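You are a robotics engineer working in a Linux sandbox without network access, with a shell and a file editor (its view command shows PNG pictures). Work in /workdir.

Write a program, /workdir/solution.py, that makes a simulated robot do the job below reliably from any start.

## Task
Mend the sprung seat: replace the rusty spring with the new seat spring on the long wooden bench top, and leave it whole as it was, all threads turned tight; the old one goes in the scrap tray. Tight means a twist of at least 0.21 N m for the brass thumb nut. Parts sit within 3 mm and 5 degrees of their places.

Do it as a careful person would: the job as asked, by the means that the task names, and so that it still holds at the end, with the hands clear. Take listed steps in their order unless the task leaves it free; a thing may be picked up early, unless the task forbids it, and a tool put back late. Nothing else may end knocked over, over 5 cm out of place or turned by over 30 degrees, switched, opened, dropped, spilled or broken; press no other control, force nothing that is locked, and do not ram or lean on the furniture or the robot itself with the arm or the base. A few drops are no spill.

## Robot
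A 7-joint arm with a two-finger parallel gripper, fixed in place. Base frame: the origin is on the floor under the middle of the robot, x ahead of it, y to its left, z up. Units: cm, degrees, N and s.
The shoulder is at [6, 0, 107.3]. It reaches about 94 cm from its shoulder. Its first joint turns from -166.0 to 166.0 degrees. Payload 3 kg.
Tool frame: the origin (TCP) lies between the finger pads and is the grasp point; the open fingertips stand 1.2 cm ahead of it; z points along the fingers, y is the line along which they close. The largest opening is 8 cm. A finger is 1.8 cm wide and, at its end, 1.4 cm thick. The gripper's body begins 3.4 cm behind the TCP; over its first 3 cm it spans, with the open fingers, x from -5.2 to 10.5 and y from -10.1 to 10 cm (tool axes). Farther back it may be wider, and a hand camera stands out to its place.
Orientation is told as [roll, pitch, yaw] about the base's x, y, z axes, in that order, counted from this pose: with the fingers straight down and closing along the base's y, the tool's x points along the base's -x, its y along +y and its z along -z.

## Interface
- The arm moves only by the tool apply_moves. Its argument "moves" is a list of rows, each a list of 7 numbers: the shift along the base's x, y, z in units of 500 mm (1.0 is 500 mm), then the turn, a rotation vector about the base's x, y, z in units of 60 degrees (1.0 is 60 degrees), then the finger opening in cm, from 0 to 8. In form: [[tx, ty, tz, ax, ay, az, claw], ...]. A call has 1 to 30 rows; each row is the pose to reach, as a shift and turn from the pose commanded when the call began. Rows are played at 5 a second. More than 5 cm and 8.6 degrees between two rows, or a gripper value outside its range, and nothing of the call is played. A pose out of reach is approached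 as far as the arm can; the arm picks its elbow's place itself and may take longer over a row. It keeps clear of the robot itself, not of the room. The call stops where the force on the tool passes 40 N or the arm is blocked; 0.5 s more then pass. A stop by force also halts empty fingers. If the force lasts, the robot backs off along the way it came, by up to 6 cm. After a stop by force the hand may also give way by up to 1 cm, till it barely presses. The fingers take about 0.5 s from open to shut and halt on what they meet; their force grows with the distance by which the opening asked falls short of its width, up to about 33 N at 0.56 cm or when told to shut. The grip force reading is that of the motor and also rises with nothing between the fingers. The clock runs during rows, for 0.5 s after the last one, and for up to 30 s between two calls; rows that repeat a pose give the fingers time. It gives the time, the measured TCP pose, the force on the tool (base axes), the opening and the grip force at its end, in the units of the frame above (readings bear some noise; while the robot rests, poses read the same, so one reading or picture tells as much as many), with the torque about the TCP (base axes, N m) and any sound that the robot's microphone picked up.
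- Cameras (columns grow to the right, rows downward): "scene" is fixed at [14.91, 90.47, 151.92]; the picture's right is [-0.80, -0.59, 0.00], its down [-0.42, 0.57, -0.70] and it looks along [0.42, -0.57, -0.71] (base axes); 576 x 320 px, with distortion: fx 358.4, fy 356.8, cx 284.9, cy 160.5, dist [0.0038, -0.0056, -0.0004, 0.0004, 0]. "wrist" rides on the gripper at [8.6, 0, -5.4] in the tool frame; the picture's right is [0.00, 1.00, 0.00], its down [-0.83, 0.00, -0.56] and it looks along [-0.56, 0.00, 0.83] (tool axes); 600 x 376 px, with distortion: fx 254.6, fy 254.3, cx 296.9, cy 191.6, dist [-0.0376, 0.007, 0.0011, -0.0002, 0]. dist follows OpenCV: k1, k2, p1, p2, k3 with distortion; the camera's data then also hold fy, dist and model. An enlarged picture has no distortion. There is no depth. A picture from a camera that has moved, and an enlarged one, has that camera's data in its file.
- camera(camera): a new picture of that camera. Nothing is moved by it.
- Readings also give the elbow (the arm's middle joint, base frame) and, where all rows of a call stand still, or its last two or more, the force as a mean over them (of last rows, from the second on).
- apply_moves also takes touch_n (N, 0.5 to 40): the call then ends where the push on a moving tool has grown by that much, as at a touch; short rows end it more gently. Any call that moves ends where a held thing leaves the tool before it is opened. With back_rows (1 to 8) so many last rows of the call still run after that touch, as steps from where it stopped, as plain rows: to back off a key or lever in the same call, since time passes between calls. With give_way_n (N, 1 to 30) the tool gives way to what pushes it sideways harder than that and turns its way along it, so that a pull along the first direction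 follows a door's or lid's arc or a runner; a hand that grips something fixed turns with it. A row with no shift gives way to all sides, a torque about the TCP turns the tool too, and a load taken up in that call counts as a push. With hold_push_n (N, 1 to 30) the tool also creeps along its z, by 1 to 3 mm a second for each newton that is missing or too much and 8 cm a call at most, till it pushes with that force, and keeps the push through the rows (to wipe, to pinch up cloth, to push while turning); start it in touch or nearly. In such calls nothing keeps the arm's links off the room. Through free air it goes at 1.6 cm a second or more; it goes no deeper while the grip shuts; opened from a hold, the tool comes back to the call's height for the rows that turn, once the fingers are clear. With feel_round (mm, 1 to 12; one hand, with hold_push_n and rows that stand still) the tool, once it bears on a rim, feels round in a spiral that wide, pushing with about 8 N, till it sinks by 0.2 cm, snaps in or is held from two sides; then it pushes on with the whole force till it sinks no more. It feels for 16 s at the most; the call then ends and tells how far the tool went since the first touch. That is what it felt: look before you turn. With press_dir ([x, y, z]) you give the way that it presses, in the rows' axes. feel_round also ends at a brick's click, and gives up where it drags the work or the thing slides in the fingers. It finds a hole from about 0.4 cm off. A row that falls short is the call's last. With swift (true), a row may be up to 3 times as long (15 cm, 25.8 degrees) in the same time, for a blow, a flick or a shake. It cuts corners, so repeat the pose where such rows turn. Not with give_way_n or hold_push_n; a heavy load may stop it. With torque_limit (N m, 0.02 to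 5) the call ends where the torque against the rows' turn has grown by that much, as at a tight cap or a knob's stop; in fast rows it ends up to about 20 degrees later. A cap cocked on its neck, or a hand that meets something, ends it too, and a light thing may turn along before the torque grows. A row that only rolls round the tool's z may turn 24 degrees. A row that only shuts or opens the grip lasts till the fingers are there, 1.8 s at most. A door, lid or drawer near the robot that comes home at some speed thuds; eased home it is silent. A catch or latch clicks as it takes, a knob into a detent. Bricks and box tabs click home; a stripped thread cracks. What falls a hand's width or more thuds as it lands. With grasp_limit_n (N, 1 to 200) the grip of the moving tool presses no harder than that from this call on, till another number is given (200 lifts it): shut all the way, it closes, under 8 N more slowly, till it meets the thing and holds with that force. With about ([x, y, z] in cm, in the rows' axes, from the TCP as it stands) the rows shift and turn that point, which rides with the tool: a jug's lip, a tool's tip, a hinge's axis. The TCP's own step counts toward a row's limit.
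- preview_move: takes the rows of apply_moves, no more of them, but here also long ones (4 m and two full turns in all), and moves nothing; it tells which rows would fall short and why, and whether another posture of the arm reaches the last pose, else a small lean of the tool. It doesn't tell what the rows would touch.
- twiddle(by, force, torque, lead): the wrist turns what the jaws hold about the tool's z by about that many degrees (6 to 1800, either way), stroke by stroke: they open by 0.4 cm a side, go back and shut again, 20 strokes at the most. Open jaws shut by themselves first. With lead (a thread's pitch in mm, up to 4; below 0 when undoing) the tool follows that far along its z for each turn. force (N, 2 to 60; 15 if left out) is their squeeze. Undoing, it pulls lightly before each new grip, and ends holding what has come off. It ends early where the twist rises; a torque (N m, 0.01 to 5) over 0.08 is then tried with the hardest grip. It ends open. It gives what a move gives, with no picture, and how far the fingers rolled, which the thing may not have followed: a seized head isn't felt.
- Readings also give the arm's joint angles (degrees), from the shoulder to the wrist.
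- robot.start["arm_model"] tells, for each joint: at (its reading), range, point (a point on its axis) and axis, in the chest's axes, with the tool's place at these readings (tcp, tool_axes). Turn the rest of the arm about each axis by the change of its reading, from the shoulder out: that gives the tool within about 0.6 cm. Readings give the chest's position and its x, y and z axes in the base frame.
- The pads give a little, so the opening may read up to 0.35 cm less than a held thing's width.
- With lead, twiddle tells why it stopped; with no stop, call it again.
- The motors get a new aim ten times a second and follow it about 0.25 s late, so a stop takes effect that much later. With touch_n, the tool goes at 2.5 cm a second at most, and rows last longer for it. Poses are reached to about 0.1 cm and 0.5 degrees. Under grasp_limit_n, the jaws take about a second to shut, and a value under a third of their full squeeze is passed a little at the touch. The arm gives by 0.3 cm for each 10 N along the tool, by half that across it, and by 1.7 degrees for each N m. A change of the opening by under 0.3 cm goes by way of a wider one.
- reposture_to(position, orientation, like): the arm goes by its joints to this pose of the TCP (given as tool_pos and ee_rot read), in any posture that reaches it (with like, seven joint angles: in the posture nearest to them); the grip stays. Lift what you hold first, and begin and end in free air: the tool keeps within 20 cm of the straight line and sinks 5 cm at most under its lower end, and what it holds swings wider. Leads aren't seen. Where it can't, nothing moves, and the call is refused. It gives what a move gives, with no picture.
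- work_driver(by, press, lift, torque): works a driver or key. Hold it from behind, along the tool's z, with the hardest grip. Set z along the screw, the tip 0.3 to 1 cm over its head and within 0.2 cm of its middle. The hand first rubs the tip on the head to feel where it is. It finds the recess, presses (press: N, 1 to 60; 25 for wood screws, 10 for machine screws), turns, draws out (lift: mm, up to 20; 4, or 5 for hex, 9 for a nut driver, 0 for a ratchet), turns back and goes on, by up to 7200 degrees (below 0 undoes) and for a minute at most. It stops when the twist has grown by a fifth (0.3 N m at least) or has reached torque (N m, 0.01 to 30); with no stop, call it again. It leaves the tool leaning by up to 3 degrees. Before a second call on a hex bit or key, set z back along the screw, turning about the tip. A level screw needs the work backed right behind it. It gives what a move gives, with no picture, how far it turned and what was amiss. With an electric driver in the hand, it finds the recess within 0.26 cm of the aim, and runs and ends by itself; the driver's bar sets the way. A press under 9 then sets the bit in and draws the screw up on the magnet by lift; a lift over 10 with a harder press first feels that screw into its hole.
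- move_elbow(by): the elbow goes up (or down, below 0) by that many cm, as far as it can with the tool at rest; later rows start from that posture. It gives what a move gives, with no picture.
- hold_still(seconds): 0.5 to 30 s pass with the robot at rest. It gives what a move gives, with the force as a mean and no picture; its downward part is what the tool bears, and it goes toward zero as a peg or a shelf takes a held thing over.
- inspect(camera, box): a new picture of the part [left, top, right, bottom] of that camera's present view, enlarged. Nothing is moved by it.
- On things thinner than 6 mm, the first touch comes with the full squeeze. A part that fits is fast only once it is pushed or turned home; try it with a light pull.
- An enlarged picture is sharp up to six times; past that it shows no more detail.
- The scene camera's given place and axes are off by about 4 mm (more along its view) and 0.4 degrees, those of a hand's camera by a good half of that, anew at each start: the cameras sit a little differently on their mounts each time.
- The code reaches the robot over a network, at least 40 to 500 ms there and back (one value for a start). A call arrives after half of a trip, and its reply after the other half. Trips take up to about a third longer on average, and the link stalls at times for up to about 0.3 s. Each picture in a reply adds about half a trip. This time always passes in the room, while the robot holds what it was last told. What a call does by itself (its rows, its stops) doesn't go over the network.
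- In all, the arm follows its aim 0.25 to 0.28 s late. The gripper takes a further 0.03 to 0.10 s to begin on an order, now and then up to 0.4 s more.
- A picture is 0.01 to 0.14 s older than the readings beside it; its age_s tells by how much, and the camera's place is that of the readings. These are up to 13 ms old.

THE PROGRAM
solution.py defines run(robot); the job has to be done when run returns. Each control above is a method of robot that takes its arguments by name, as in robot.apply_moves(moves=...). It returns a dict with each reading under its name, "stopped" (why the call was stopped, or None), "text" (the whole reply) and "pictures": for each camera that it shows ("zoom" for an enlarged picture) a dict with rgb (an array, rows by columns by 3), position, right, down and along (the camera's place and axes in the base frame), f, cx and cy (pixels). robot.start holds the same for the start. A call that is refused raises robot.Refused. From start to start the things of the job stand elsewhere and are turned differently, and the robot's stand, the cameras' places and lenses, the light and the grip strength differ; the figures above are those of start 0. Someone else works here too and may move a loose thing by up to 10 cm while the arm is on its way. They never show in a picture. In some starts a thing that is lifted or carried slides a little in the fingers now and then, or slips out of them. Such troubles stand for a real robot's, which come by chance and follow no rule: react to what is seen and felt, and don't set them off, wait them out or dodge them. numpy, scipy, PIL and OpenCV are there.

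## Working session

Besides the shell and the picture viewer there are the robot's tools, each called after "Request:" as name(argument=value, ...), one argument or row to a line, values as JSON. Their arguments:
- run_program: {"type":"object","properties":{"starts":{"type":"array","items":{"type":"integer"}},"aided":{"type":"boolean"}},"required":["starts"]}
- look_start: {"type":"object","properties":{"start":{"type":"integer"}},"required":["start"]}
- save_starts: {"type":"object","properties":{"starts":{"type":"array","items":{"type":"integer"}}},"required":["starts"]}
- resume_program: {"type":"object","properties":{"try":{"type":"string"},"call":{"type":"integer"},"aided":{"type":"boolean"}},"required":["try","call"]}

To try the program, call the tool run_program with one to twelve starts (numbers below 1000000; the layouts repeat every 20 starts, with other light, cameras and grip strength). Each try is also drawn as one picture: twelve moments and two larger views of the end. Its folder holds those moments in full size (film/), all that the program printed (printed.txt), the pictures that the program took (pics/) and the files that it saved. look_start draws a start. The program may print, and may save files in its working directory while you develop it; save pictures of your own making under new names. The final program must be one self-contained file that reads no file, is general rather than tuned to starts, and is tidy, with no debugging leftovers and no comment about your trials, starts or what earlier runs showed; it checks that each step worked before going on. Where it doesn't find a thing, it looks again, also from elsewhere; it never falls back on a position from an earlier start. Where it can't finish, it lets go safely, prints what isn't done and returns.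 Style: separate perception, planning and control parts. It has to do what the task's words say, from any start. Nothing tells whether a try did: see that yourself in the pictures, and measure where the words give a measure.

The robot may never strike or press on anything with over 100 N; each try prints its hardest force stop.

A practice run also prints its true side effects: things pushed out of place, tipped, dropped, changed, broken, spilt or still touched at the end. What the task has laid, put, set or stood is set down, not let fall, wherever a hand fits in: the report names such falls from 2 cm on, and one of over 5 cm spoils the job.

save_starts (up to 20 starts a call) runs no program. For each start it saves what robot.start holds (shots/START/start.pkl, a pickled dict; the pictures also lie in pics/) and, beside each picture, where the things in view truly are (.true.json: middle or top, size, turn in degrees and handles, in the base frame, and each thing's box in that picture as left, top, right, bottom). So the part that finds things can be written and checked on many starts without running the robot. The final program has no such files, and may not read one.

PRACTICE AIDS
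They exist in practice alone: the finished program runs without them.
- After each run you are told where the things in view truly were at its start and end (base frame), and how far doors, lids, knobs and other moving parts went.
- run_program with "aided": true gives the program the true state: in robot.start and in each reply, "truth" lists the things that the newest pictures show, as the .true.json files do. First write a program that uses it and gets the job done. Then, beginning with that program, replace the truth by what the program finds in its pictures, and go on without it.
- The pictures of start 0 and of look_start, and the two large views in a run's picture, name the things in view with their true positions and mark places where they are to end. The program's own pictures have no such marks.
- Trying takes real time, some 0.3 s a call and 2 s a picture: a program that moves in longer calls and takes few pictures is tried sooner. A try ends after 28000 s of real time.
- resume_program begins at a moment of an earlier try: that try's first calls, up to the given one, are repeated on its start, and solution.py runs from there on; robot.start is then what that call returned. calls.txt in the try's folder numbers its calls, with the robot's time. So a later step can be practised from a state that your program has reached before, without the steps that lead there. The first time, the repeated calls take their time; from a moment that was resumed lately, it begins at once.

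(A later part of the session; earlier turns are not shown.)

View /workdir/tmp/a.png

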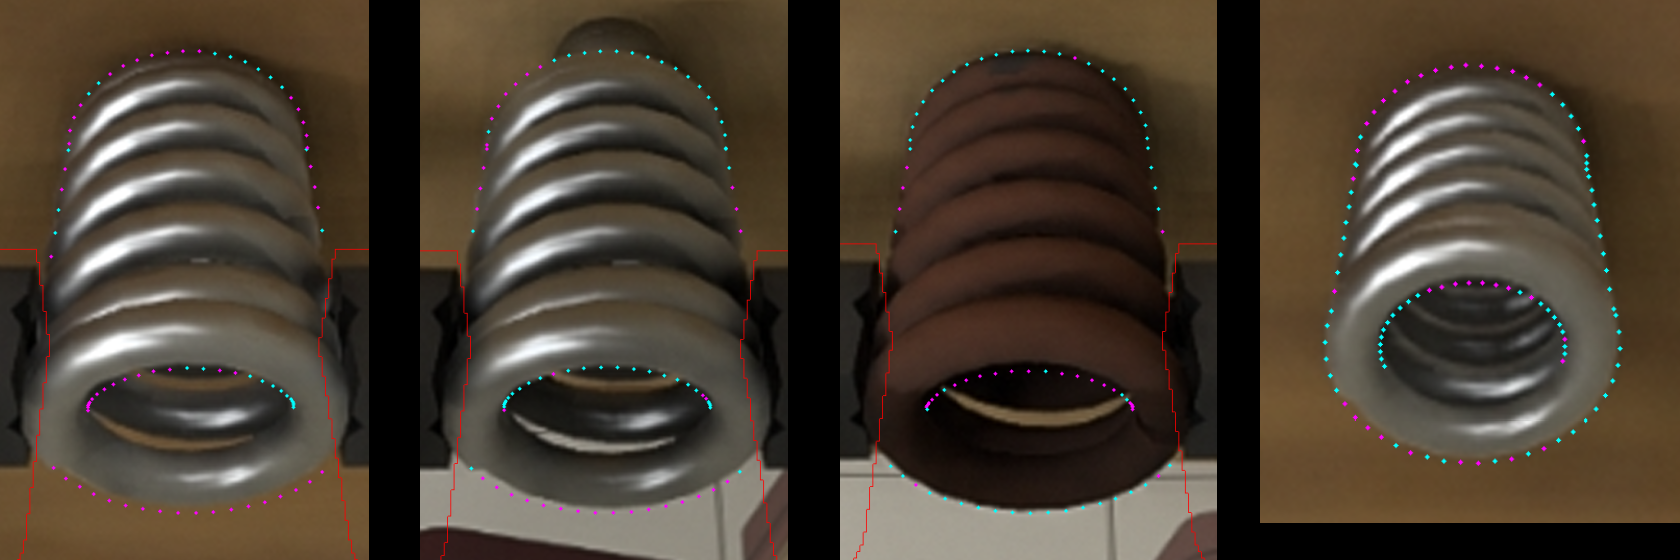

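```bash
cd /workdir; ls; wc -l src/*.py; cat build.sh; cat devsrc/wrap.py; cat lg.sh; cat lab.py
```

```text
__pycache__
build.sh
dev.py
devsrc
ed.py
geo.py
lab.py
lg.sh
mont.py
pics
runs
shots
show.sh
solution.py
src
src_old
start0
t1.py
t10.py
t11.py
t12.py
t2.py
t3.py
t4.py
t5.py
t6.py
t7.py
t8.py
t9.py
tmp
  111 src/a_geometry.py
  192 src/b_parts.py
  155 src/c_view.py
  190 src/d_find.py
  164 src/e_plan.py
  112 src/f_arm.py
  160 src/g_look.py
  319 src/h_job.py
 1403 total
#!/bin/bash
cd /workdir; cat src/*.py > solution.py; [ "$1" = final ] || cat devsrc/wrap.py >> solution.py; python -m py_compile solution.py && wc -l solution.py


# ---- development log ----
import pickle as _pk, traceback as _tb, sys as _sys
np.set_printoptions(precision=2, suppress=True, linewidth=200)
_S = dict(n=0, truth={}, arm=None, clock=0, pics=True)
def _log(*a):
    print(f"{_S['clock']:6.1f}", *a)
def _tr(name, near):
    c = [t for t in _S['truth'].get('last') or [] if t['name'] == name.replace('new ', '')]
    if not c: return None
    return min(c, key=lambda t: np.linalg.norm(np.array(t.get('centre', t.get('top'))) - near))
def _cmp(kind, pose):
    mid = pose(Z * {'mounting bar': 1.6, 'sprung seat': 0.75, 'scrap tray': .4}.get(kind.name, kind.middle[2]))
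    t = _tr(kind.name, mid)
    if t is None: return f"at{mid} tilt{pose.tilt:.0f}"
    return f"at{mid} tilt{pose.tilt:.0f}/{t.get('tilt')} err{mid - t.get('centre', t.get('top'))}" + (f" dyaw{wrap(pose.yaw - t['yaw'], 0, 180):.1f}" if kind.period else '')
def _wrap(cls, name, after):
    old = getattr(cls, name)
    def new(self, *a, **k):
        r = old(self, *a, **k); after(self, r, *a, **k); return r
    setattr(cls, name, new)
class _Robot:
    def __init__(s, r): s.r = r; s.start = r.start; s.Refused = r.Refused
    def __getattr__(s, n):
        f = getattr(s.r, n)
        def g(**k):
            r = f(**k)
            if 'clock' in r: _S['clock'] = r['clock']
            if n == 'camera': _S['truth']['last'] = r.get('truth')
            if n == 'apply_moves':
                o = {a: b for a, b in k.items() if a != 'moves'}
                if r['stopped'] or 'short' in r['text'] or o.get('torque_limit', 0) > .2:
                    _log('  move', o, r['tool_pos'], r['ee_rot'], 'F', r['force'], 'T', r['ft_torque'][2], 'op', r['opening'], (r['stopped'] or r['text'][-200:])[11:70].replace('\n', ' '))
                if 'sound' in r['text'] or 'hear' in r['text']:
                    _log('  SOUND', [l for l in r['text'].split('\n') if 'sound' in l or 'hear' in l])
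            return r
        return g
def _saveview(self, v):
    _S['n'] += 1; n = _S['n']
    cv2.imwrite(f'v{n:03d}.png', v.picture['rgb'][:, :, ::-1])
    p = {k: x for k, x in v.picture.items() if k != 'rgb'}
    _pk.dump(dict(pic=p, tool=(v.tool.p, v.tool.R), opening=self.arm.opening, mount=(self.mount.p, self.mount.R), wood=v.wood,
                  truth=_S['truth'].get('last'), things=[(t.kind.name, t.pose.p, t.pose.R) for t in self.things]), open(f'v{n:03d}.pkl', 'wb'))
_wrap(Lookout, 'view', _saveview)
_old_like = likeness
def likeness(views, kind, pose):
    r = _old_like(views, kind, pose); _S['like'] = r; return r
_wrap(Lookout, 'confirm', lambda s, r, thing, views, pose=None: _log(f"v{_S['n']} confirm", thing.kind.name, r, f"{_S.get('like', 0):.2f}", _cmp(thing.kind, thing.pose) if r else ''))
_wrap(Lookout, 'survey', lambda s, r: _log('survey seat', s.seat.pose.p, round(s.seat.pose.yaw, 1)))
_wrap(Lookout, 'seat_in_place', lambda s, r, v: r or _log(f"v{_S['n']} SEAT NOT IN PLACE", refine([v], SEAT, s.seat.pose).p - s.seat.pose.p, backing([v], board_edges, refine([v], SEAT, s.seat.pose))))
_old_see = see_in_hand
def see_in_hand(view, kind, expected, slid=False):
    r = _old_see(view, kind, expected, slid); _S['see'] = (r[0].p - expected.p, rotvec(r[0].R @ expected.R.T), round(r[1], 2), slid); return r
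_wrap(Hand, 'take', lambda s, r, t: _log(f"v{_S['n']} take", t.kind.name, 'held', s.held.p, 'op', s.arm.opening, 'stance', stance(s.arm.tool)[3:].round(), 'free', *_S['see'], _cmp(t.kind, s.arm.tool @ s.held)))
_wrap(Hand, 'check_grip', lambda s, r: _log(f"v{_S['n']} grip", *_S['see'], _cmp(s.thing.kind, s.arm.tool @ s.held)))
_wrap(Hand, 'lower', lambda s, r, goal: _log('lowered', round(r, 2), 'off', (s.arm.tool @ s.held).p - goal.p))
_old_do = Job.do
def _do(self, name, step):
    _log('==', name); return _old_do(self, name, step)
Job.do = _do
_run = run
def run(robot):
    try:
        _run(_Robot(robot))
    except Exception:
        print(_tb.format_exc())
    _log('end')
#!/bin/bash
sed -E "s/the force on the tool changed.*/touch/; s/the torque grew.*/torque/; s/'//g; s/brass thumb //; s/  +/ /g; s/\[ /[/g; s/ False at/ at/; s/confirm/cf/" $1/printed.txt | sed -n "${2:-1},${3:-400}p" | cut -c1-210
import pickle,glob,sys,time
def build(files): return ''.join(open(f).read() for f in files)
exec(build(sorted(glob.glob('/workdir/src/*.py'))))
def load(f): return pickle.load(open(f,'rb'))
def toolpose(r): return Pose(r['tool_pos'],Rotation.from_euler('xyz',r['ee_rot'],degrees=True).as_matrix()@FINGERS_DOWN)
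KINDS={k.name:k for k in(NUT,NEW_SPRING,RUSTY_SPRING,BAR,TRAY,SEAT)}
def V(run,n):
    f=glob.glob(f'/workdir/runs/{run}/v{n:03d}.pkl')[0]; d=load(f); p=d['pic']; p['rgb']=cv2.imread(f[:-3]+'png')[:,:,::-1].copy(); p['truth']=d['truth']
    v=View(p,Pose(*d['tool']),d['opening'],Pose(*d['mount']),d['wood']); v.things=[Thing(KINDS[k],Pose(p,R)) for k,p,R in d['things']]; v.opening=d['opening']; return v
def truth(v,kind,near=None):
    c=[t for t in v.picture['truth'] or [] if t['name']==kind.name.replace('new ','')]
    if not c: return None
    near=v.tool.p if near is None else near
    t=min(c,key=lambda t:np.linalg.norm(np.array(t.get('centre',t.get('top')))-near))
    m=np.array(t.get('centre',t.get('top'))); dz={'mounting bar':1.6,'sprung seat':.8,'scrap tray':.4 if 'top' in t else 1.2}.get(kind.name,kind.middle[2])
    return Pose(m-Z*dz,turn(Z*t['yaw']))
def draw(v,edges,pose,S=3,crop=True,pad=15):
    im=cv2.resize(v.picture['rgb'],None,fx=S,fy=S,interpolation=cv2.INTER_CUBIC)
    pts,n,found,w=v.trace(edges,pose,2); uv=v.project(pose(pts))
    for a,b,k in zip(uv,found,w):
        cv2.circle(im,tuple(int(q) for q in np.round((a+.5)*S-.5)),1+S//4,(0,255,255) if k>.5 and np.linalg.norm(a-b)<1.2 else (255,0,255),-1)
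    cs,_=cv2.findContours(cv2.resize((1-v.clear).astype(np.uint8),None,fx=S,fy=S,interpolation=0),cv2.RETR_LIST,cv2.CHAIN_APPROX_NONE); cv2.drawContours(im,cs,-1,(255,0,0),1)
    if crop and len(uv):
        lo=np.maximum((uv.min(0)-pad)*S,0).astype(int); hi=((uv.max(0)+pad)*S).astype(int); im=im[lo[1]:hi[1],lo[0]:hi[0]]
    return im
def sheet(ims,cols,f='tmp/a.png',size=None):
    if size: ims=[cv2.resize(i,None,fx=min(size[0]/i.shape[1],size[1]/i.shape[0]),fy=min(size[0]/i.shape[1],size[1]/i.shape[0]),interpolation=cv2.INTER_AREA) for i in ims]
    w=max(i.shape[1] for i in ims); h=max(i.shape[0] for i in ims); M=np.zeros((h*((len(ims)+cols-1)//cols),w*cols,3),np.uint8)
    for k,i in enumerate(ims): M[k//cols*h:k//cols*h+i.shape[0],k%cols*w:k%cols*w+i.shape[1]]=i
    cv2.imwrite(f,M[:,:,::-1])
np.set_printoptions(precision=2,suppress=True,linewidth=170)
```

```bash
cd /workdir; cat src/a_geometry.py src/b_parts.py src/c_view.py
```

```text
"""Mend the sprung seat: nuts off, bar off, spring exchanged, bar on, nuts tight.

Lengths are in cm, angles in degrees, forces in N and twists in N m, all in the base frame.
"""
from contextlib import suppress
from copy import copy
from dataclasses import dataclass, replace
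from itertools import combinations, product
from typing import Callable

import cv2
import numpy as np
from scipy import ndimage
from scipy.optimize import least_squares
from scipy.spatial.transform import Rotation

# ======================================================================================
# Geometry
# ======================================================================================

X, Y, Z = np.eye(3)


class Failure(Exception):
    """The job can't be finished."""


class Mishap(Failure):
    """A step went wrong, and may be tried again."""


def unit(v):
    return v / np.maximum(np.linalg.norm(v, axis=-1, keepdims=True), 1e-9)


def turn(rotvec):
    return Rotation.from_rotvec(rotvec, degrees=True).as_matrix()


def rotvec(matrix):
    return Rotation.from_matrix(matrix).as_rotvec(degrees=True)


def angle(a, b):
    return float(np.degrees(np.arccos(np.clip(unit(a) @ unit(b), -1, 1))))


def swing(a, b):
    """The shortest turn that takes direction a to direction b."""
    axis = np.cross(a, b)
    if np.linalg.norm(axis) < 1e-6:
        axis = np.cross(a, X if abs(a[0]) < 0.9 else Y)
    return turn(unit(axis) * angle(a, b))


def heading(v):
    return float(np.degrees(np.arctan2(v[1], v[0])))


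def wrap(degrees, about=0.0, period=360.0):
    return (degrees - about + period / 2) % period - period / 2 + about


def flat(v):
    return np.array([v[0], v[1], 0.0])


def at_height(p, z):
    return np.array([p[0], p[1], z])


def spacing(a, b):
    """Horizontal distance."""
    return float(np.hypot(a[0] - b[0], a[1] - b[1]))


class Pose:
    """A place and an orientation. Calling it takes points from its frame to the outer one."""

    def __init__(self, p=(0, 0, 0), R=np.eye(3)):
        self.p, self.R = np.array(p, float), np.array(R, float)

    def __call__(self, points):
        return np.asarray(points, float) @ self.R.T + self.p

    def __matmul__(self, inner):
        return Pose(self(inner.p), self.R @ inner.R)

    def inverse(self):
        return Pose(-self.p @ self.R, self.R.T)

    def shifted(self, shift):
        return Pose(self.p + shift, self.R)

    def nudged(self, step, axes=np.eye(3)):
        """Shifted by step[:3] and turned about its origin by step[3:], both along the given axes."""
        return Pose(self.p + axes @ step[:3], turn(axes @ step[3:]) @ self.R)

    @property
    def axis(self):
        return self.R[:, 2]

    @property
    def tilt(self):
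        return angle(self.axis, Z)

    @property
    def yaw(self):
        return heading(self.R[:, 0])


# ======================================================================================
# The parts: their sizes and colours, and the edges that each shows to an eye.
# A part's origin is the middle of its foot (the seat's: of its board's top), z is its axis,
# and x runs along the bar.
# ======================================================================================

STUD_X = 8.5            # the studs, from the middle of the seat
STUD_TOP = 7.15         # heights over the seat's board
BAR_LEVEL = 5.0
NUT_LEVEL = 5.5
BOSS_TOP = 1.2
BOARD_LEVEL = 5.6       # the board's top over the bench
THREAD_PITCH = 0.125
THREAD_LENGTH = 0.75    # a loose nut rests on its stud this far over the bar
TRAY_FLOOR = 0.4

# Ranges of redness, blueness and lightness, as log ratios against the bench's wood.
ANY = (-9, 9)
WOOD = ((-0.135, 0.09), (-0.24, 0.3), ANY)
STEEL = ((-9, -0.125), (0.15, 9), ANY)
BLACK = ((-9, -0.125), (0.15, 9), (-9, 0.25))
RUST = ((0.045, 0.25), (0.05, 9), (-9, -0.1))
UNLIKE_CUSHION = ((-9, 0.13), ANY, ANY)
BRASS = ((-0.3, 0.15), (-9, -0.3), ANY)
YELLOW = ((-0.3, 0.15), (-9, -0.18), ANY)


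def circle(radius, z, count=32):
    """Points and outward normals of a circle round the z axis."""
    a = (np.arange(count) + 0.5) * 2 * np.pi / count
    normals = np.stack([np.cos(a), np.sin(a), 0 * a], 1)
    return normals * radius + Z * z, normals


def rounded_box(half_x, half_y, radius, z, step=0.7):
    """Points and outward normals of a rectangle with round corners."""
    a, b = half_x - radius, half_y - radius
    sides = [((half_x, y), (1, 0)) for y in np.arange(step / 2, b, step)]
    sides += [((x, half_y), (0, 1)) for x in np.arange(step / 2, a, step)]
    sides += [((a + radius * np.cos(t), b + radius * np.sin(t)), (np.cos(t), np.sin(t)))
              for t in np.linspace(0, np.pi / 2, int(1.5 * radius / step) + 2)[1:-1]]
    quarter = np.array(sides, float)
    whole = np.concatenate([quarter * s for s in ((1, 1), (-1, 1), (-1, -1), (1, -1))])
    points, normals = np.pad(whole, ((0, 0), (0, 0), (0, 1))).transpose(1, 0, 2)
    return points + Z * z, normals


def cylinder(radius, bottom, top, x=0.0):
    return np.concatenate([circle(radius, z, 16)[0] for z in (bottom, top)]) + X * x


def slab(half_x, half_y, radius, bottom, top):
    corner = cylinder(radius, bottom, top)
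    return corner + np.sign(corner) * (half_x - radius, half_y - radius, 0)


def lattice(xs, ys, zs):
    return np.array([(x, y, z) for x in xs for y in ys for z in zs], float)


def rim(outline, eye=None, near=True):
    """An outline as an edge (points, tangents): whole, or its side near to or far from the eye."""
    points, normals = outline
    keep = slice(None)
    if eye is not None:
        facing = np.sum(unit(eye - points) * normals, 1)
        keep = facing > 0.05 if near else facing < -0.02
    return points[keep], np.cross(Z, normals[keep])


def flanks(radius, heights, eye):
    """The two lines along which a cylinder's side meets the background."""
    toward, away = unit(flat(eye)), max(np.linalg.norm(flat(eye)), 1.05 * radius)
    along, across = radius ** 2 / away, radius * np.sqrt(1 - (radius / away) ** 2)
    points = np.array([toward * along + np.cross(Z, toward) * across * s + Z * z
                       for s in (-1, 1) for z in heights])
    return points, np.tile(Z, (len(points), 1))


def joined(*edges):
    return tuple(np.concatenate(column) for column in zip(*edges))


def placed(edges, offset, eye):
    points, tangents = edges(eye - offset)
    return points + offset, tangents


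def nut_edges(eye):
    face, back = (1.8, 0.4) if eye[2] > 1.1 else (0.4, 1.8)
    return joined(rim(circle(1.5, face, 40)), rim(circle(0.44, 1.8 if face > back else 0.0, 20)),
                  rim(circle(1.53, back, 40), eye), flanks(1.58, (0.7, 1.1, 1.5), eye))


def wire_ring(z, eye, outer, near):
    """The outer or inner contour of a spring's end ring, on the side near to or far from the eye."""
    points, normals = circle(1.5, z, 48)
    tangents, sight = np.cross(Z, normals), unit(eye - points)
    outward = unit(np.cross(tangents, sight)) * np.sign(eye[2] - z)
    facing = np.sum(sight * normals, 1)
    keep = (facing > -0.1 if outer else facing > -0.3) if near else facing < 0.1
    return (points + outward * (0.34 if outer else -0.34))[keep], tangents[keep]


def spring_edges(eye):
    face, back = (4.66, 0.34) if eye[2] > 2.5 else (0.34, 4.66)
    return joined(wire_ring(face, eye, outer=True, near=False), wire_ring(face, eye, outer=False, near=True),
                  wire_ring(back, eye, outer=True, near=True), flanks(1.82, np.linspace(0.7, 4.3, 10), eye))


def bar_outline(eye):
    return joined(rim(rounded_box(11.8, 2.18, 0.05, 0.5, 0.5), eye, near=False),
                  rim(rounded_box(11.8, 2.18, 0.05, 0.0, 0.5), eye),
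                  rim(circle(1.23, 3.2)), rim(circle(1.66, 3.1), eye, near=False))


def bar_edges(eye):
    holes = [placed(lambda _: rim(circle(0.46, 0.5, 16)), X * x, eye) for x in (-STUD_X, STUD_X)]
    return joined(bar_outline(eye), *holes)


def board_edges(eye):
    return joined(rim(rounded_box(15, 10, 4.25, 0.0), eye, near=False),
                  rim(rounded_box(15, 10, 4.25, -0.85), eye))


def whole_seat_edges(eye):
    nuts = [placed(nut_edges, np.array([x, 0, NUT_LEVEL]), eye) for x in (-STUD_X, STUD_X)]
    return joined(board_edges(eye), placed(bar_outline, Z * BAR_LEVEL, eye), *nuts)


def tray_edges(eye):
    return joined(rim(rounded_box(6.45, 5.45, 1.0, 2.5)), rim(rounded_box(6.3, 5.3, 1.0, 0.1), eye))


@dataclass(frozen=True, eq=False)
class Kind:
    name: str
    colour: tuple
    edges: Callable
    body: np.ndarray        # corner points of the convex shape that has the colour
    blocks: tuple = ()      # the convex blocks that it is built of, where the body isn't all
    period: int = 0         # the turn about z after which it looks the same; 0 if it is round
    width: float = 0.0      # between the pads
    grip: float = 0.0       # the TCP's height over its foot

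    @property
    def middle(self):
        return self.body.mean(0)

    @property
    def solids(self):
        return self.blocks or (self.body,)

    @property
    def bulk(self):
        """Points that fill the box round its body."""
        return lattice(*(np.linspace(low, high, int((high - low) / 1.2) + 2)
                         for low, high in zip(self.body.min(0), self.body.max(0))))

    def depth(self, attitude):
        """How far it reaches under its origin."""
        return -min((block @ attitude.T)[:, 2].min() for block in self.solids)


BOARD = slab(15, 10, 4.25, -0.85, 0)
PLATE = lattice((-11.8, -4, 4, 11.8), (-2.2, 2.2), (0, 0.5))
TRAY_WALLS = [lattice((-6.5, 6.5), (5.2 * s, 5.5 * s), (0, 2.5)) for s in (-1, 1)] + \
             [lattice((6.2 * s, 6.5 * s), (-5.5, 5.5), (0, 2.5)) for s in (-1, 1)]
SEAT_POSTS = [cylinder(radius, 0, top, x) for radius, top in ((1.85, BAR_LEVEL), (0.4, STUD_TOP))
              for x in (-STUD_X, STUD_X)]

NUT = Kind("brass thumb nut", BRASS, nut_edges, cylinder(1.57, 0, 1.8), width=3.15, grip=1.5)
NEW_SPRING = Kind("new seat spring", STEEL, spring_edges, cylinder(1.85, 0, 5), width=3.65, grip=4.3)
RUSTY_SPRING = replace(NEW_SPRING, name="rusty spring", colour=RUST)
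BAR = Kind("mounting bar", BLACK, bar_edges, PLATE, (PLATE, cylinder(1.65, 0, 3.2)), 180, width=3.3, grip=2.1)
TRAY = Kind("scrap tray", YELLOW, tray_edges, slab(6.5, 5.5, 1.0, 0, 2.5),
            (slab(6.5, 5.5, 1.0, 0, TRAY_FLOOR), *TRAY_WALLS), 180)
SEAT = Kind("sprung seat", UNLIKE_CUSHION, board_edges, BOARD,
            (BOARD, slab(16.5, 11.5, 5.5, -BOARD_LEVEL, -0.9), cylinder(1.0, 0, BOSS_TOP), *SEAT_POSTS), 180)


@dataclass(eq=False)
class Thing:
    kind: Kind
    pose: Pose

    @property
    def middle(self):
        return self.pose(self.kind.middle)


# ======================================================================================
# Perception
# ======================================================================================

def camera_pose(picture):
    axes = np.stack([picture[k] for k in ("right", "down", "along")], 1)
    return Pose(picture["position"], Rotation.from_matrix(axes).as_matrix())


class View:
    """One picture of the hand camera, with its camera model."""

    def __init__(self, picture, tool, opening, mount, wood=None):
        self.picture, self.tool = picture, tool
        self.rgb = cv2.GaussianBlur(picture["rgb"].astype(np.float32), (0, 0), 0.7)
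        red, green, blue = np.log(self.rgb + 4).transpose(2, 0, 1)
        self.tint = np.stack([red - green, blue - green, green], -1)
        self.wood = np.median(self.tint[::4, ::4], (0, 1)) if wood is None else wood
        self.camera = tool @ mount
        self.clear = np.ones(self.rgb.shape[:2], np.float32)
        for piece in finger_pieces(opening):
            self.hide(tool(piece))

    def hide(self, points):
        """Leaves out the part of the picture that a convex block covers."""
        cv2.fillConvexPoly(self.clear, cv2.convexHull(self.project(points).round().astype(np.int32)), 0)

    def without(self, blocks):
        view = copy(self)
        view.clear = self.clear.copy()
        for block in blocks:
            view.hide(block)
        return view

    def mask(self, colour):
        """How much each pixel has a colour, from 0 to 1."""
        low, high = np.array(colour).T + self.wood
        depth = np.minimum(self.tint - low, high - self.tint) / (0.05, 0.1, 0.3)
        return np.clip(depth + 0.5, 0, 1).prod(-1).astype(np.float32)

    def rays(self, pixels):
        """The directions in which pixels look."""
        lens = self.picture
        matrix = np.array([[lens["f"], 0, lens["cx"]], [0, lens.get("fy", lens["f"]), lens["cy"]], [0, 0, 1]])
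        plane = cv2.undistortPoints(pixels[:, None], matrix, np.array(lens.get("dist", np.zeros(5))))[:, 0]
        return np.pad(plane, ((0, 0), (0, 1)), constant_values=1) @ self.camera.R.T

    def project(self, points):
        """Pixel coordinates of points; those far outside the view land far outside the picture."""
        v = (np.asarray(points, float) - self.camera.p) @ self.camera.R
        depth = np.maximum(v[..., 2], 1e-3)
        x, y = np.clip(v[..., 0] / depth, -2, 2), np.clip(v[..., 1] / depth, -2, 2)
        k1, k2, p1, p2, k3 = self.picture.get("dist", np.zeros(5))
        r2 = np.minimum(x * x + y * y, 2.5)
        gain = 1 + r2 * (k1 + r2 * (k2 + r2 * k3))
        u = x * gain + 2 * p1 * x * y + p2 * (r2 + 2 * x * x)
        w = y * gain + p1 * (r2 + 2 * y * y) + 2 * p2 * x * y
        f = self.picture["f"]
        return np.stack([self.picture["cx"] + f * u, self.picture["cy"] + self.picture.get("fy", f) * w], -1)

    def sample(self, image, pixels):
        """Values of a picture-sized image at pixel coordinates, zero outside."""
        grid = pixels.reshape(-1, 2).astype(np.float32)
        rows = np.pad(grid, ((0, -len(grid) % 1000 or 1000 * (len(grid) == 0)), (0, 0))).reshape(-1, 1000, 2)
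        values = cv2.remap(image, rows, None, cv2.INTER_LINEAR)
        return values.reshape(-1, *image.shape[2:])[:len(grid)].reshape(*pixels.shape[:-1], *image.shape[2:])

    def sees(self, pixels):
        """Whether pixels lie in the picture and beside the fingers."""
        return self.sample(self.clear, pixels) > 0.99

    def trace(self, edges, pose, span):
        """Looks across each of a model's edges, up to span pixels, for an edge in the picture.

        Gives the model's points that are in view, their normals in the picture, the pixels
        found and a weight from 0 to 1 for each.
        """
        points, tangents = edges(pose.inverse()(self.camera.p))
        pixels = self.project(pose(points))
        along = unit(self.project(pose(points + 0.02 * tangents)) - pixels)
        normals = along[:, ::-1] * (1, -1)
        steps = np.arange(-span - 1.5, span + 1.51, 0.5)
        lines = pixels[:, None] + steps[None, :, None] * normals[:, None]
        seen = self.sees(lines[:, [0, len(steps) // 2, -1]]).all(1)
        points, normals, along, pixels, lines = (a[seen] for a in (points, normals, along, pixels, lines))
        profile = sum(self.sample(self.rgb, lines + s * along[:, None]) for s in (-1, 0, 1)) / 3
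        slope = np.linalg.norm(profile[:, 4:] - profile[:, :-4], axis=2)
        contrast = slope / (profile[:, 2:-2].mean(2) + 25)
        inner = slope[:, 1:-1]
        peaks = (inner >= slope[:, :-2]) & (inner > slope[:, 2:])
        merit = peaks * np.tanh(contrast[:, 1:-1] / 0.35) * np.exp(-0.5 * (steps[3:-3] / span) ** 2)
        best, row = merit.argmax(1), np.arange(len(points))
        before, at, after = (slope[row, best + k] for k in range(3))
        offset = steps[3:-3][best] + 0.25 * (before - after) / np.minimum(before - 2 * at + after, -1e-6)
        weight = peaks[row, best] * np.clip((contrast[row, best + 1] - 0.05) / 0.2, 0, 1)
        return points, normals, pixels + np.clip(offset, -span, span)[:, None] * normals, weight

    def misses(self, traced, pose):
        """How far, in weighted pixels, each traced edge lies from the model at a pose."""
        points, normals, found, weight = traced
        return np.sum((self.project(pose(points)) - found) * normals, 1) * weight

    def support(self, edges, pose, within=1.2):
        """The share of a model's edges in view that the picture bears out, and their number."""
        points, normals, found, weight = self.trace(edges, pose, 2 * within)
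        off = np.abs(np.sum((self.project(pose(points)) - found) * normals, 1))
        return float(np.sum((off < within) * weight) / max(len(points), 1)), len(points)


def robust(misses, scale):
    """Residuals whose squares level off for outliers."""
    return misses / np.sqrt(1 + (misses / scale) ** 2) / 0.5


def fit_pose(views, edges, pose, freedom, axes=np.eye(3), spans=(6, 4, 2.5, 1.5)):
    """Moves a model onto the edges in the pictures. freedom: how far each of six ways may go."""
    freedom, step = np.array(freedom, float), np.zeros(6)
    for span in spans:
        traced = [view.trace(edges, pose.nudged(step * freedom, axes), span) for view in views]

        def residuals(s):
            moved = pose.nudged(s * freedom, axes)
            return np.concatenate([s] + [robust(v.misses(t, moved), span / 2.5) for v, t in zip(views, traced)])
        step = least_squares(residuals, step, max_nfev=8).x
    return pose.nudged(step * freedom, axes)


def fit_mount(views, mount, edges, pose, spans=(7, 5, 3, 2, 1.5, 1.5)):
    """Finds how the hand camera truly sits on its mount, with the pose of a level model."""
    freedom = np.array([0.25] * 3 + [0.3] * 3 + [2, 2, 2, 0, 0, 5])
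    step = np.zeros(12)

    def apply(s):
        for view in views:
            view.camera = view.tool @ mount.nudged(s[:6] * freedom[:6])
        return pose.nudged(s[6:] * freedom[6:])
    for span in spans:
        moved = apply(step)
        traced = [view.trace(edges, moved, span) for view in views]

        def residuals(s):
            moved = apply(s)
            return np.concatenate([s] + [robust(v.misses(t, moved), span / 2.5) for v, t in zip(views, traced)])
        step = least_squares(residuals, step, max_nfev=8).x
    return mount.nudged(step[:6] * freedom[:6]), apply(step)


def finger_pieces(opening):
    """Corner points, in the tool frame, of the convex pieces of the fingers that the camera sees."""
    sections = ((1.25, 0.95, 0.0, 1.5), (-1.3, 1.0, 0.0, 1.6), (-4.5, 1.9, 1.6, 5.2))
    rings = [lattice((-half, half), (opening / 2 + inner, opening / 2 + outer), (z,))
             for z, half, inner, outer in sections]
    return [np.concatenate(pair) * (1, side, 1) for side in (-1, 1) for pair in zip(rings, rings[1:])]
```

```bash
cd /workdir; cat src/d_find.py src/e_plan.py
```

```text
def outline_match(view, mask, kind, attitude, spots):
    """For a thing at each of many spots: how far its colour ends at its outline, up to 1."""
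    body = kind.body @ attitude.T
    sight = unit(spots + body.mean(0) - view.camera.p)
    across = unit(np.cross(sight, view.camera.R[:, 1]))[:, None]
    up = np.cross(sight[:, None], across)
    a = np.linspace(0, 2 * np.pi, 20, endpoint=False)[None, :, None]
    corners = spots[:, None] + body[np.argmax((np.cos(a) * across + np.sin(a) * up) @ body.T, 2)]
    normals = np.cos(a + np.pi / 20) * across + np.sin(a + np.pi / 20) * up
    sides = np.roll(corners, -1, 1) - corners
    lengths = np.linalg.norm(np.cross(sides, sight[:, None]), axis=2)
    margin = 0.3 + 0.01 * np.ptp(kind.body[:, 0])
    contrast, seen = 0, 0
    for share in (1 / 6, 1 / 2, 5 / 6):
        inner, outer = (view.project(corners + share * sides + m * normals) for m in (-margin, margin))
        weight = lengths * view.sees(inner) * view.sees(outer)
        contrast = contrast + np.sum(weight * (view.sample(mask, inner) - view.sample(mask, outer)), 1)
        seen = seen + weight.sum(1)
    return contrast / np.maximum(seen, 0.7 * 3 * lengths.sum(1))


def backing(views, edges, pose):
    """The share of a model's edges that the pictures bear out."""
    shares, counts = np.array([view.support(edges, pose) for view in views]).T
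    return float(shares @ counts / max(counts.sum(), 0.4 * len(edges(Z * 30)[0])))


def likeness(views, kind, pose):
    """How well the pictures show a thing at a pose, by colour and by edges, up to 1."""
    colour = [outline_match(view, view.mask(kind.colour), kind, pose.R, pose.p[None])[0] for view in views]
    return (max(colour) + backing(views, kind.edges, pose)) / 2


def refine(views, kind, pose, spans=(6, 4, 2.5, 1.5)):
    """Fits a thing that stands or lies on a level surface."""
    yaw = 8 if kind.period or 45 < pose.tilt < 135 else 0
    return fit_pose(views, kind.edges, pose, (0.6, 0.6, 0, 0, 0, yaw), spans=spans)


def snap(view, kind, pose):
    """Moves a big thing that is placed to a centimetre or so onto the edges in a picture."""
    steps = np.arange(-1.5, 1.6, 0.125)
    shifts, best = lattice(steps, steps, (0,)), []
    for yaw in np.arange(-4, 4.1, 1):
        turned = Pose(pose.p, turn(Z * yaw) @ pose.R)
        match = edge_match(view, kind.edges, turned, shifts)
        best.append((match.max(), turned.shifted(shifts[match.argmax()])))
    return max(best, key=lambda entry: entry[0])[1]


def attitudes(kind, fallen):
    """The ways in which a thing may rest."""
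    if kind.period:
        return [turn(Z * yaw) for yaw in np.arange(0, kind.period, 5)]
    return [np.eye(3)] + [turn(Z * yaw) @ turn(Y * 90) for yaw in range(0, 180, 20) if fallen]


def search(view, kind, ground, near, radius, fallen=False):
    """Poses, the likeliest first, at which a picture may show a thing resting on the ground."""
    mask, size = view.mask(kind.colour), np.ptp(kind.body[:, 0])
    steps = np.arange(-radius, radius, 0.35 + 0.02 * size)
    cells = np.stack(np.meshgrid(steps, steps, [0.0]), -1).reshape(-1, 3)
    cells = cells[np.linalg.norm(cells, axis=1) < radius] + flat(near)
    cells[:, 2] = ground(cells)
    probes = kind.body[::len(kind.body) // 10] - kind.middle
    probes -= 0.5 * unit(probes)
    found = []
    for attitude in attitudes(kind, fallen):
        spots = cells - flat(attitude @ kind.middle) + Z * kind.depth(attitude)
        inside = view.project(spots[:, None] + (probes + kind.middle) @ attitude.T)
        spots = spots[view.sample(mask, inside).mean(1) > 0.35]
        if len(spots):
            match = outline_match(view, mask, kind, attitude, spots)
            found += [(match[i], Pose(spots[i], attitude)) for i in np.argsort(-match)[:40] if match[i] > 0.3]
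    poses = []
    for _, pose in sorted(found, key=lambda entry: -entry[0]):
        alike = [other for other in poses if spacing(pose(kind.middle), other(kind.middle)) < 0.5 * size]
        if len(poses) < 8 and all(angle(pose.axis, other.axis) > 30 for other in alike):
            poses.append(pose)
    return [refine([view], kind, snap(view, kind, pose) if kind.period else pose) for pose in poses]


def spot_seat(view):
    """The whole seat, from two brass nuts at the studs' distance with the cushion round them."""
    _, _, stats, centres = cv2.connectedComponentsWithStats((view.mask(BRASS) > 0.5).astype(np.uint8))
    blobs = [i for i in np.argsort(-stats[:, cv2.CC_STAT_AREA])[:25] if i and stats[i, cv2.CC_STAT_AREA] > 20]
    if len(blobs) < 2:
        return None
    board, guesses = view.mask(SEAT.colour), []
    for a, b in combinations([ray / -ray[2] for ray in view.rays(centres[blobs]) if ray[2] < -0.2], 2):
        depth = 2 * STUD_X / np.linalg.norm(a - b)
        pose = Pose(view.camera.p + depth * (a + b) / 2 - Z * (NUT_LEVEL + 1), turn(Z * heading(a - b)))
        if 10 < depth < 70:
            guesses.append((outline_match(view, board, SEAT, pose.R, pose.p[None])[0], pose))
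    for match, pose in sorted(guesses, key=lambda entry: -entry[0])[:3]:
        pose = fit_pose([view], whole_seat_edges, pose, (1, 1, 1, 0, 0, 3))
        if match > 0.2 and backing([view], whole_seat_edges, pose) > 0.5:
            return pose
    return None


def edge_match(view, edges, pose, shifts):
    """For a model at each of many shifts: how strong the picture's edges are along its own."""
    points, tangents = edges(pose.inverse()(view.camera.p))
    along = unit(view.project(pose(points + 0.02 * tangents)) - view.project(pose(points)))
    pixels, across = view.project(pose(points) + shifts[:, None]), 1.5 * along[:, ::-1] * (1, -1)
    a, b = view.sample(view.rgb, pixels + across), view.sample(view.rgb, pixels - across)
    contrast = np.linalg.norm(a - b, axis=2) / ((a + b).mean(2) / 2 + 25)
    seen = view.sees(pixels + across) & view.sees(pixels - across)
    return np.sum(np.tanh(contrast / 0.35) * seen, 1) / np.maximum(seen.sum(1), 0.6 * len(points))


def see_in_hand(view, kind, expected, slid=False):
    """A held thing's pose in the tool frame and how well the picture backs it.

    It can only move between the pads. With slid, it is sought well away from where it was.
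    """
    tool, seeds = view.tool, [view.tool @ expected]
    if slid:
        shifts = lattice(np.arange(-1.6, 1.7, 0.1), (0,), np.arange(-1.0, 2.3, 0.1)) @ tool.R.T
        for degrees in range(-40, 41, 8):
            pose = tool @ Pose(R=turn(Y * degrees)) @ expected
            match = edge_match(view, kind.edges, pose, shifts)
            seeds += [pose.shifted(shifts[np.argmax(match)])]
    freedom = (0.4, 0.05, 0.4, 0.5, 4, 3 if kind.period else 0.5)
    fits = [fit_pose([view], kind.edges, seed, freedom, tool.R, (5, 3, 2, 2)) for seed in seeds]
    shares = [view.support(kind.edges, fit, 1.6)[0] for fit in fits]
    return tool.inverse() @ fits[np.argmax(shares)], max(shares)


class Terrain:
    """The height of whatever stands round the seat, on a grid."""

    CELL, SPAN = 0.5, 70
    LEVELS = (30, 22, 16, 12, 9, 7, 5.5, 4, 3, 2, 1, 0)

    def __init__(self, centre, bench):
        steps = np.arange(-self.SPAN, self.SPAN, self.CELL)
        self.bench = bench
        self.cells = np.stack(np.meshgrid(steps, steps, [0.0], indexing="ij"), -1)[:, :, 0] + at_height(centre, bench)
        self.clutter = np.full(self.cells.shape[:2], float(self.LEVELS[0]), np.float32)
        self.seen = np.zeros(self.clutter.shape, bool)

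    def carve(self, view):
        """Wherever the camera sees bare wood, the space in front of it is empty."""
        around = cv2.medianBlur(view.rgb.astype(np.uint8), 21).astype(np.float32)
        plain = np.abs(view.rgb - around).max(2) < 0.17 * around.max(2) + 3
        wood = cv2.erode((view.mask(WOOD) > 0.5) * plain * view.clear, np.ones((5, 5)))
        _, labels, stats, _ = cv2.connectedComponentsWithStats(wood.astype(np.uint8))
        wood *= stats[labels, cv2.CC_STAT_AREA] > 0.03 * wood.size
        for level in self.LEVELS:
            pixels = view.project(self.cells + Z * level)
            self.clutter[(view.sample(wood, pixels) > 0.5) & (self.clutter > level)] = level
        self.seen |= view.sees(pixels)

    def index(self, points):
        steps = np.rint((np.asarray(points)[..., :2] - self.cells[0, 0, :2]) / self.CELL)
        return np.clip(steps, 0, len(self.cells) - 1).astype(np.int32)

    def stamp(self, thing):
        """A thing's heights over the bench."""
        heights = np.zeros_like(self.clutter)
        for points in sorted(map(thing.pose, thing.kind.solids), key=lambda block: block[:, 2].max()):
            cv2.fillConvexPoly(heights, cv2.convexHull(self.index(points)[:, ::-1].copy()),
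                               points[:, 2].max() - self.bench)
        return heights

    def explain(self, thing):
        """Takes a known thing out of the clutter."""
        self.clutter[ndimage.distance_transform_edt(self.stamp(thing) <= 0) < 2.0 / self.CELL] = 0

    def heaps(self):
        """The clutter's heights; where its top wasn't seen, it is taken to rise steeply."""
        inside = cv2.distanceTransform(np.uint8(self.clutter * self.seen > 0), cv2.DIST_L2, 3) * self.CELL
        return np.minimum(self.clutter * self.seen, 2 + 4 * inside)

    def ground(self, things, margin=0.0, clutter=True):
        """A function that gives the height under points, with everything widened by a margin."""
        heights = np.max([self.heaps() * clutter] + [self.stamp(thing) for thing in things], 0)
        size = 2 * int(round(margin / self.CELL)) + 1
        heights = self.bench + cv2.dilate(heights, cv2.getStructuringElement(cv2.MORPH_ELLIPSE, (size, size)))
        return lambda points: heights[tuple(np.moveaxis(self.index(points), -1, 0))]

    def room(self, things):
        """A function that gives how far points lie from anything but bare bench."""
        bare = np.max([self.clutter] + [self.stamp(thing) for thing in things], 0) <= 0
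        distances = ndimage.distance_transform_edt(bare) * self.CELL
        return lambda points: distances[tuple(np.moveaxis(self.index(points), -1, 0))]


# ======================================================================================
# Planning
# ======================================================================================

SHOULDER = np.array([6.0, 0.0, 107.3])
ARM_LENGTH = 71.0                   # from the shoulder to the middle of the wrist, at most
WRIST_BACK, WRIST_ASIDE = 20.7, 8.8  # from the TCP to the middle of the wrist
NEAREST = 30.0                      # the TCP keeps this far from the shoulder's column
ROLL_RANGE = (-100.0, 190.0)        # the tool's yaw, counted from the arm's bearing
FINGERS_DOWN = np.diag([-1.0, 1.0, -1.0])
OPEN_BY = 1.8                       # the jaws open this much wider than a thing


def bearing(point):
    return heading(point - SHOULDER)


def stance(tool):
    """A tool pose as x, y, z, its lean about x and y, and its yaw within the wrist's range."""
    lean = swing(-Z, tool.axis)
    yaw = heading((lean.T @ tool.R @ FINGERS_DOWN)[:, 0])
    return np.array([*tool.p, *rotvec(lean)[:2], wrap(yaw, bearing(tool.p) + np.mean(ROLL_RANGE))])


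def tool_pose(values):
    return Pose(values[:3], turn([*values[3:5], 0]) @ turn(Z * values[5]) @ FINGERS_DOWN)


def aimed(place, yaw, lean=0.0):
    """A tool pose with the fingers leaning away from the robot."""
    return tool_pose([*place, *(turn(Z * bearing(place)) @ Y * -lean)[:2], yaw])


def stretch(places, axes):
    """How far the arm has to stretch for a tool place and direction."""
    way = places - SHOULDER
    along = np.sum(way * axes, -1)
    return np.hypot(along - WRIST_BACK, np.linalg.norm(np.cross(way, axes), axis=-1) - WRIST_ASIDE)


def awkwardness(tool):
    """A cost for holding the tool at a pose; infinite where the arm can't."""
    values, length = stance(tool), stretch(tool.p, tool.axis)
    roll = values[5] - bearing(tool.p)
    if length > ARM_LENGTH or spacing(tool.p, SHOULDER) < NEAREST or not ROLL_RANGE[0] <= roll <= ROLL_RANGE[1]:
        return np.inf
    lean = np.linalg.norm(values[3:5])
    outward = unit(flat(tool.axis)) @ unit(flat(tool.p - SHOULDER))
    return abs(values[5]) / 45 + lean / 3 * (1.5 - outward / 2) + 2 * max(0.0, length - ARM_LENGTH + 1.5)


def hand_points(opening):
    """Points on the underside of the hand, in the tool frame."""
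    fingers = [lattice((-half, half), (side * (opening / 2 + out),), (z,)) for side in (-1, 1)
               for half, out, z in ((0.9, 0, 1.2), (0.9, 1.4, 1.2), (1.0, 1.7, -1.3), (1.3, 2.6, -2.1), (1.5, 3.5, -2.9))]
    body = lattice(np.linspace(-5.2, 10.5, 11), np.linspace(-10.1, 10.1, 14), (-3.4,))
    return np.concatenate([*fingers, body, lattice((-7.5, 2, 12), np.linspace(-10, 10, 5), (-10,))])


def headroom(ground, tool, points):
    points = tool(points)
    return float(np.min(points[:, 2] - ground(points)))


def viewpoint(ground, mount, target, distance, side=0.0, lean=0.0):
    """A tool pose from which the camera looks at a target, or None."""
    for farther, more_lean in product((0, 4, 9, 15), (0, 15, 30)):
        R = aimed(target, bearing(target) + side, lean + more_lean).R
        tool = Pose(target - R @ (mount.p + (distance + farther) * mount.axis), R)
        tool = tool.shifted(Z * max(0.0, 3 - headroom(ground, tool, hand_points(8))))
        if awkwardness(tool) < np.inf:
            return tool
    return None


def route(ground, start, goal, points, clearance, load=None):
    """Stances from over start to over goal that keep points clear of the ground.

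    With a load (its points in the tool frame), the way stays low and over level ground.
    """
    first, last = stance(start), stance(goal)
    share = np.linspace(0, 1, 41)
    line = first + share[:, None] * (last - first)
    turns = np.array([tool_pose(values).R for values in line])
    points = points if load is None else np.concatenate([points, load])
    offsets = np.einsum("nij,mj->nmi", turns, points)
    middle, detours = (first[:2] + last[:2]) / 2, np.arange(-24, 25, 4 if load is not None else 12)
    best = (np.inf, None)
    for via in middle + lattice(detours, detours, (0,))[:, :2]:
        corners = np.array([first[:2], via, last[:2]])
        marks = np.cumsum([0, *np.linalg.norm(np.diff(corners, axis=0), axis=1) + 1e-6])
        way, path = share * marks[-1], line.copy()
        path[:, 0], path[:, 1] = (np.interp(way, marks, column) for column in corners.T)
        under = ground(path[:, None, :3] + offsets)
        need = np.max(under - offsets[..., 2], 1) + clearance
        heights = np.max(need - 1.5 * np.maximum(np.abs(way[:, None] - way) - 1.2, 0), 1)
        path[:, 2] = np.maximum(heights, line[:, 2]) if load is None else heights
        cost = marks[-1] + np.abs(np.diff([first[2], *path[:, 2], last[2]])).sum()
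        if load is not None:
            under = under[:, -len(load):]
            drop = path[:, 2] + offsets[:, -len(load):, 2].min(1) - under.min(1)
            cost += marks[-1] * np.mean(0.5 * drop + 3 * (np.ptp(under, axis=1) > 0.6))
        cost += 100 * max(0, stretch(path[:, :3], turns[:, :, 2]).max() - ARM_LENGTH)
        cost += 100 * max(0, NEAREST - np.linalg.norm(path[:, :2] - SHOULDER[:2], axis=1).min())
        if cost < best[0]:
            best = (cost, path)
    return best[1]


def grips(thing, ground):
    """Ways to grip a thing, the best first: the tool's pose and the thing's pose in the tool frame."""
    kind, ways = thing.kind, []
    poses = [thing.pose]
    if kind.body is NEW_SPRING.body and thing.pose.tilt > 45:
        poses.append(thing.pose @ Pose(2 * kind.middle, turn(X * 180)))
    for pose in poses:
        tipped = 20 < pose.tilt < 160
        if kind.period:
            closings = [pose.R[:, 0], -pose.R[:, 0], pose.R[:, 1], -pose.R[:, 1]]
        elif tipped:
            closings = [unit(np.cross(Z, pose.axis)) * s for s in (-1, 1)]
        else:
            closings = [unit(np.cross(pose.axis, turn(Z * yaw) @ X)) for yaw in range(0, 360, 15)]
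        for (rank, closing), lean in product(enumerate(closings), (0, 15, -15, 30, -30, 38, -38, 45, -45)):
            along = turn(closing * lean) @ unit(closing * closing[2] - Z)
            askew = angle(-along, pose.axis)
            place = pose(Z * (kind.grip - (0.6 if askew > 20 else 0)))
            tool = Pose(place, np.stack([np.cross(closing, along), closing, along], 1))
            cost = awkwardness(tool) + askew / 2 + (10 if kind.period and rank > 1 else 0)
            if cost < np.inf:
                short = max(0.0, 0.2 - headroom(ground, tool, hand_points(kind.width + OPEN_BY)))
                tool = tool.shifted(Z * short)
                if short < 0.5:
                    ways.append((cost + 10 * short, tool, tool.inverse() @ pose))
    return [way[1:] for way in sorted(ways, key=lambda way: way[0])]


def placing(kind, held, goal, ground, now):
    """The best tool pose that puts a held thing at a goal, or None."""
    ways = []
    for spin in range(0, 360, kind.period or 10):
        tool = goal @ Pose(R=turn(Z * spin)) @ held.inverse()
        cost = awkwardness(tool) + abs(stance(tool)[5] - stance(now)[5]) / 90
        if cost < np.inf and headroom(ground, tool, hand_points(kind.width + OPEN_BY)) > 0.05:
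            ways.append((cost, tool))
    return min(ways, key=lambda way: way[0])[1] if ways else None


def parking_spots(kind, room, bench, now, seat):
    """Poses on the bare bench, the best first: roomy, in easy reach and near."""
    steps = np.arange(-46, 47, 2.0)
    cells = lattice(steps, steps, (0,)) + at_height(seat.p, bench)
    away = np.linalg.norm((cells - SHOULDER)[:, :2], axis=1)
    costs = (np.linalg.norm(cells - at_height(now.p, bench), axis=1) + 0.5 * np.linalg.norm(cells - seat.p, axis=1)
             + 3 * np.maximum(NEAREST + 6 - away, 0) + 3 * np.maximum(away - 68, 0))
    spots = []
    for yaw in (0, 25, -25, 50, -50, 90) if kind.period else (0,):
        attitude = turn(Z * (seat.yaw + yaw))
        free = room(cells[:, None] + kind.bulk[kind.bulk[:, 2] == 0] @ attitude.T).min(1)
        total = costs + abs(yaw) / 8 - 2.5 * np.minimum(free, 5)
        spots += [(total[i], Pose(cells[i], attitude)) for i in np.flatnonzero(free > 2.5)]
    return [pose for _, pose in sorted(spots, key=lambda spot: spot[0])[:200]]
```

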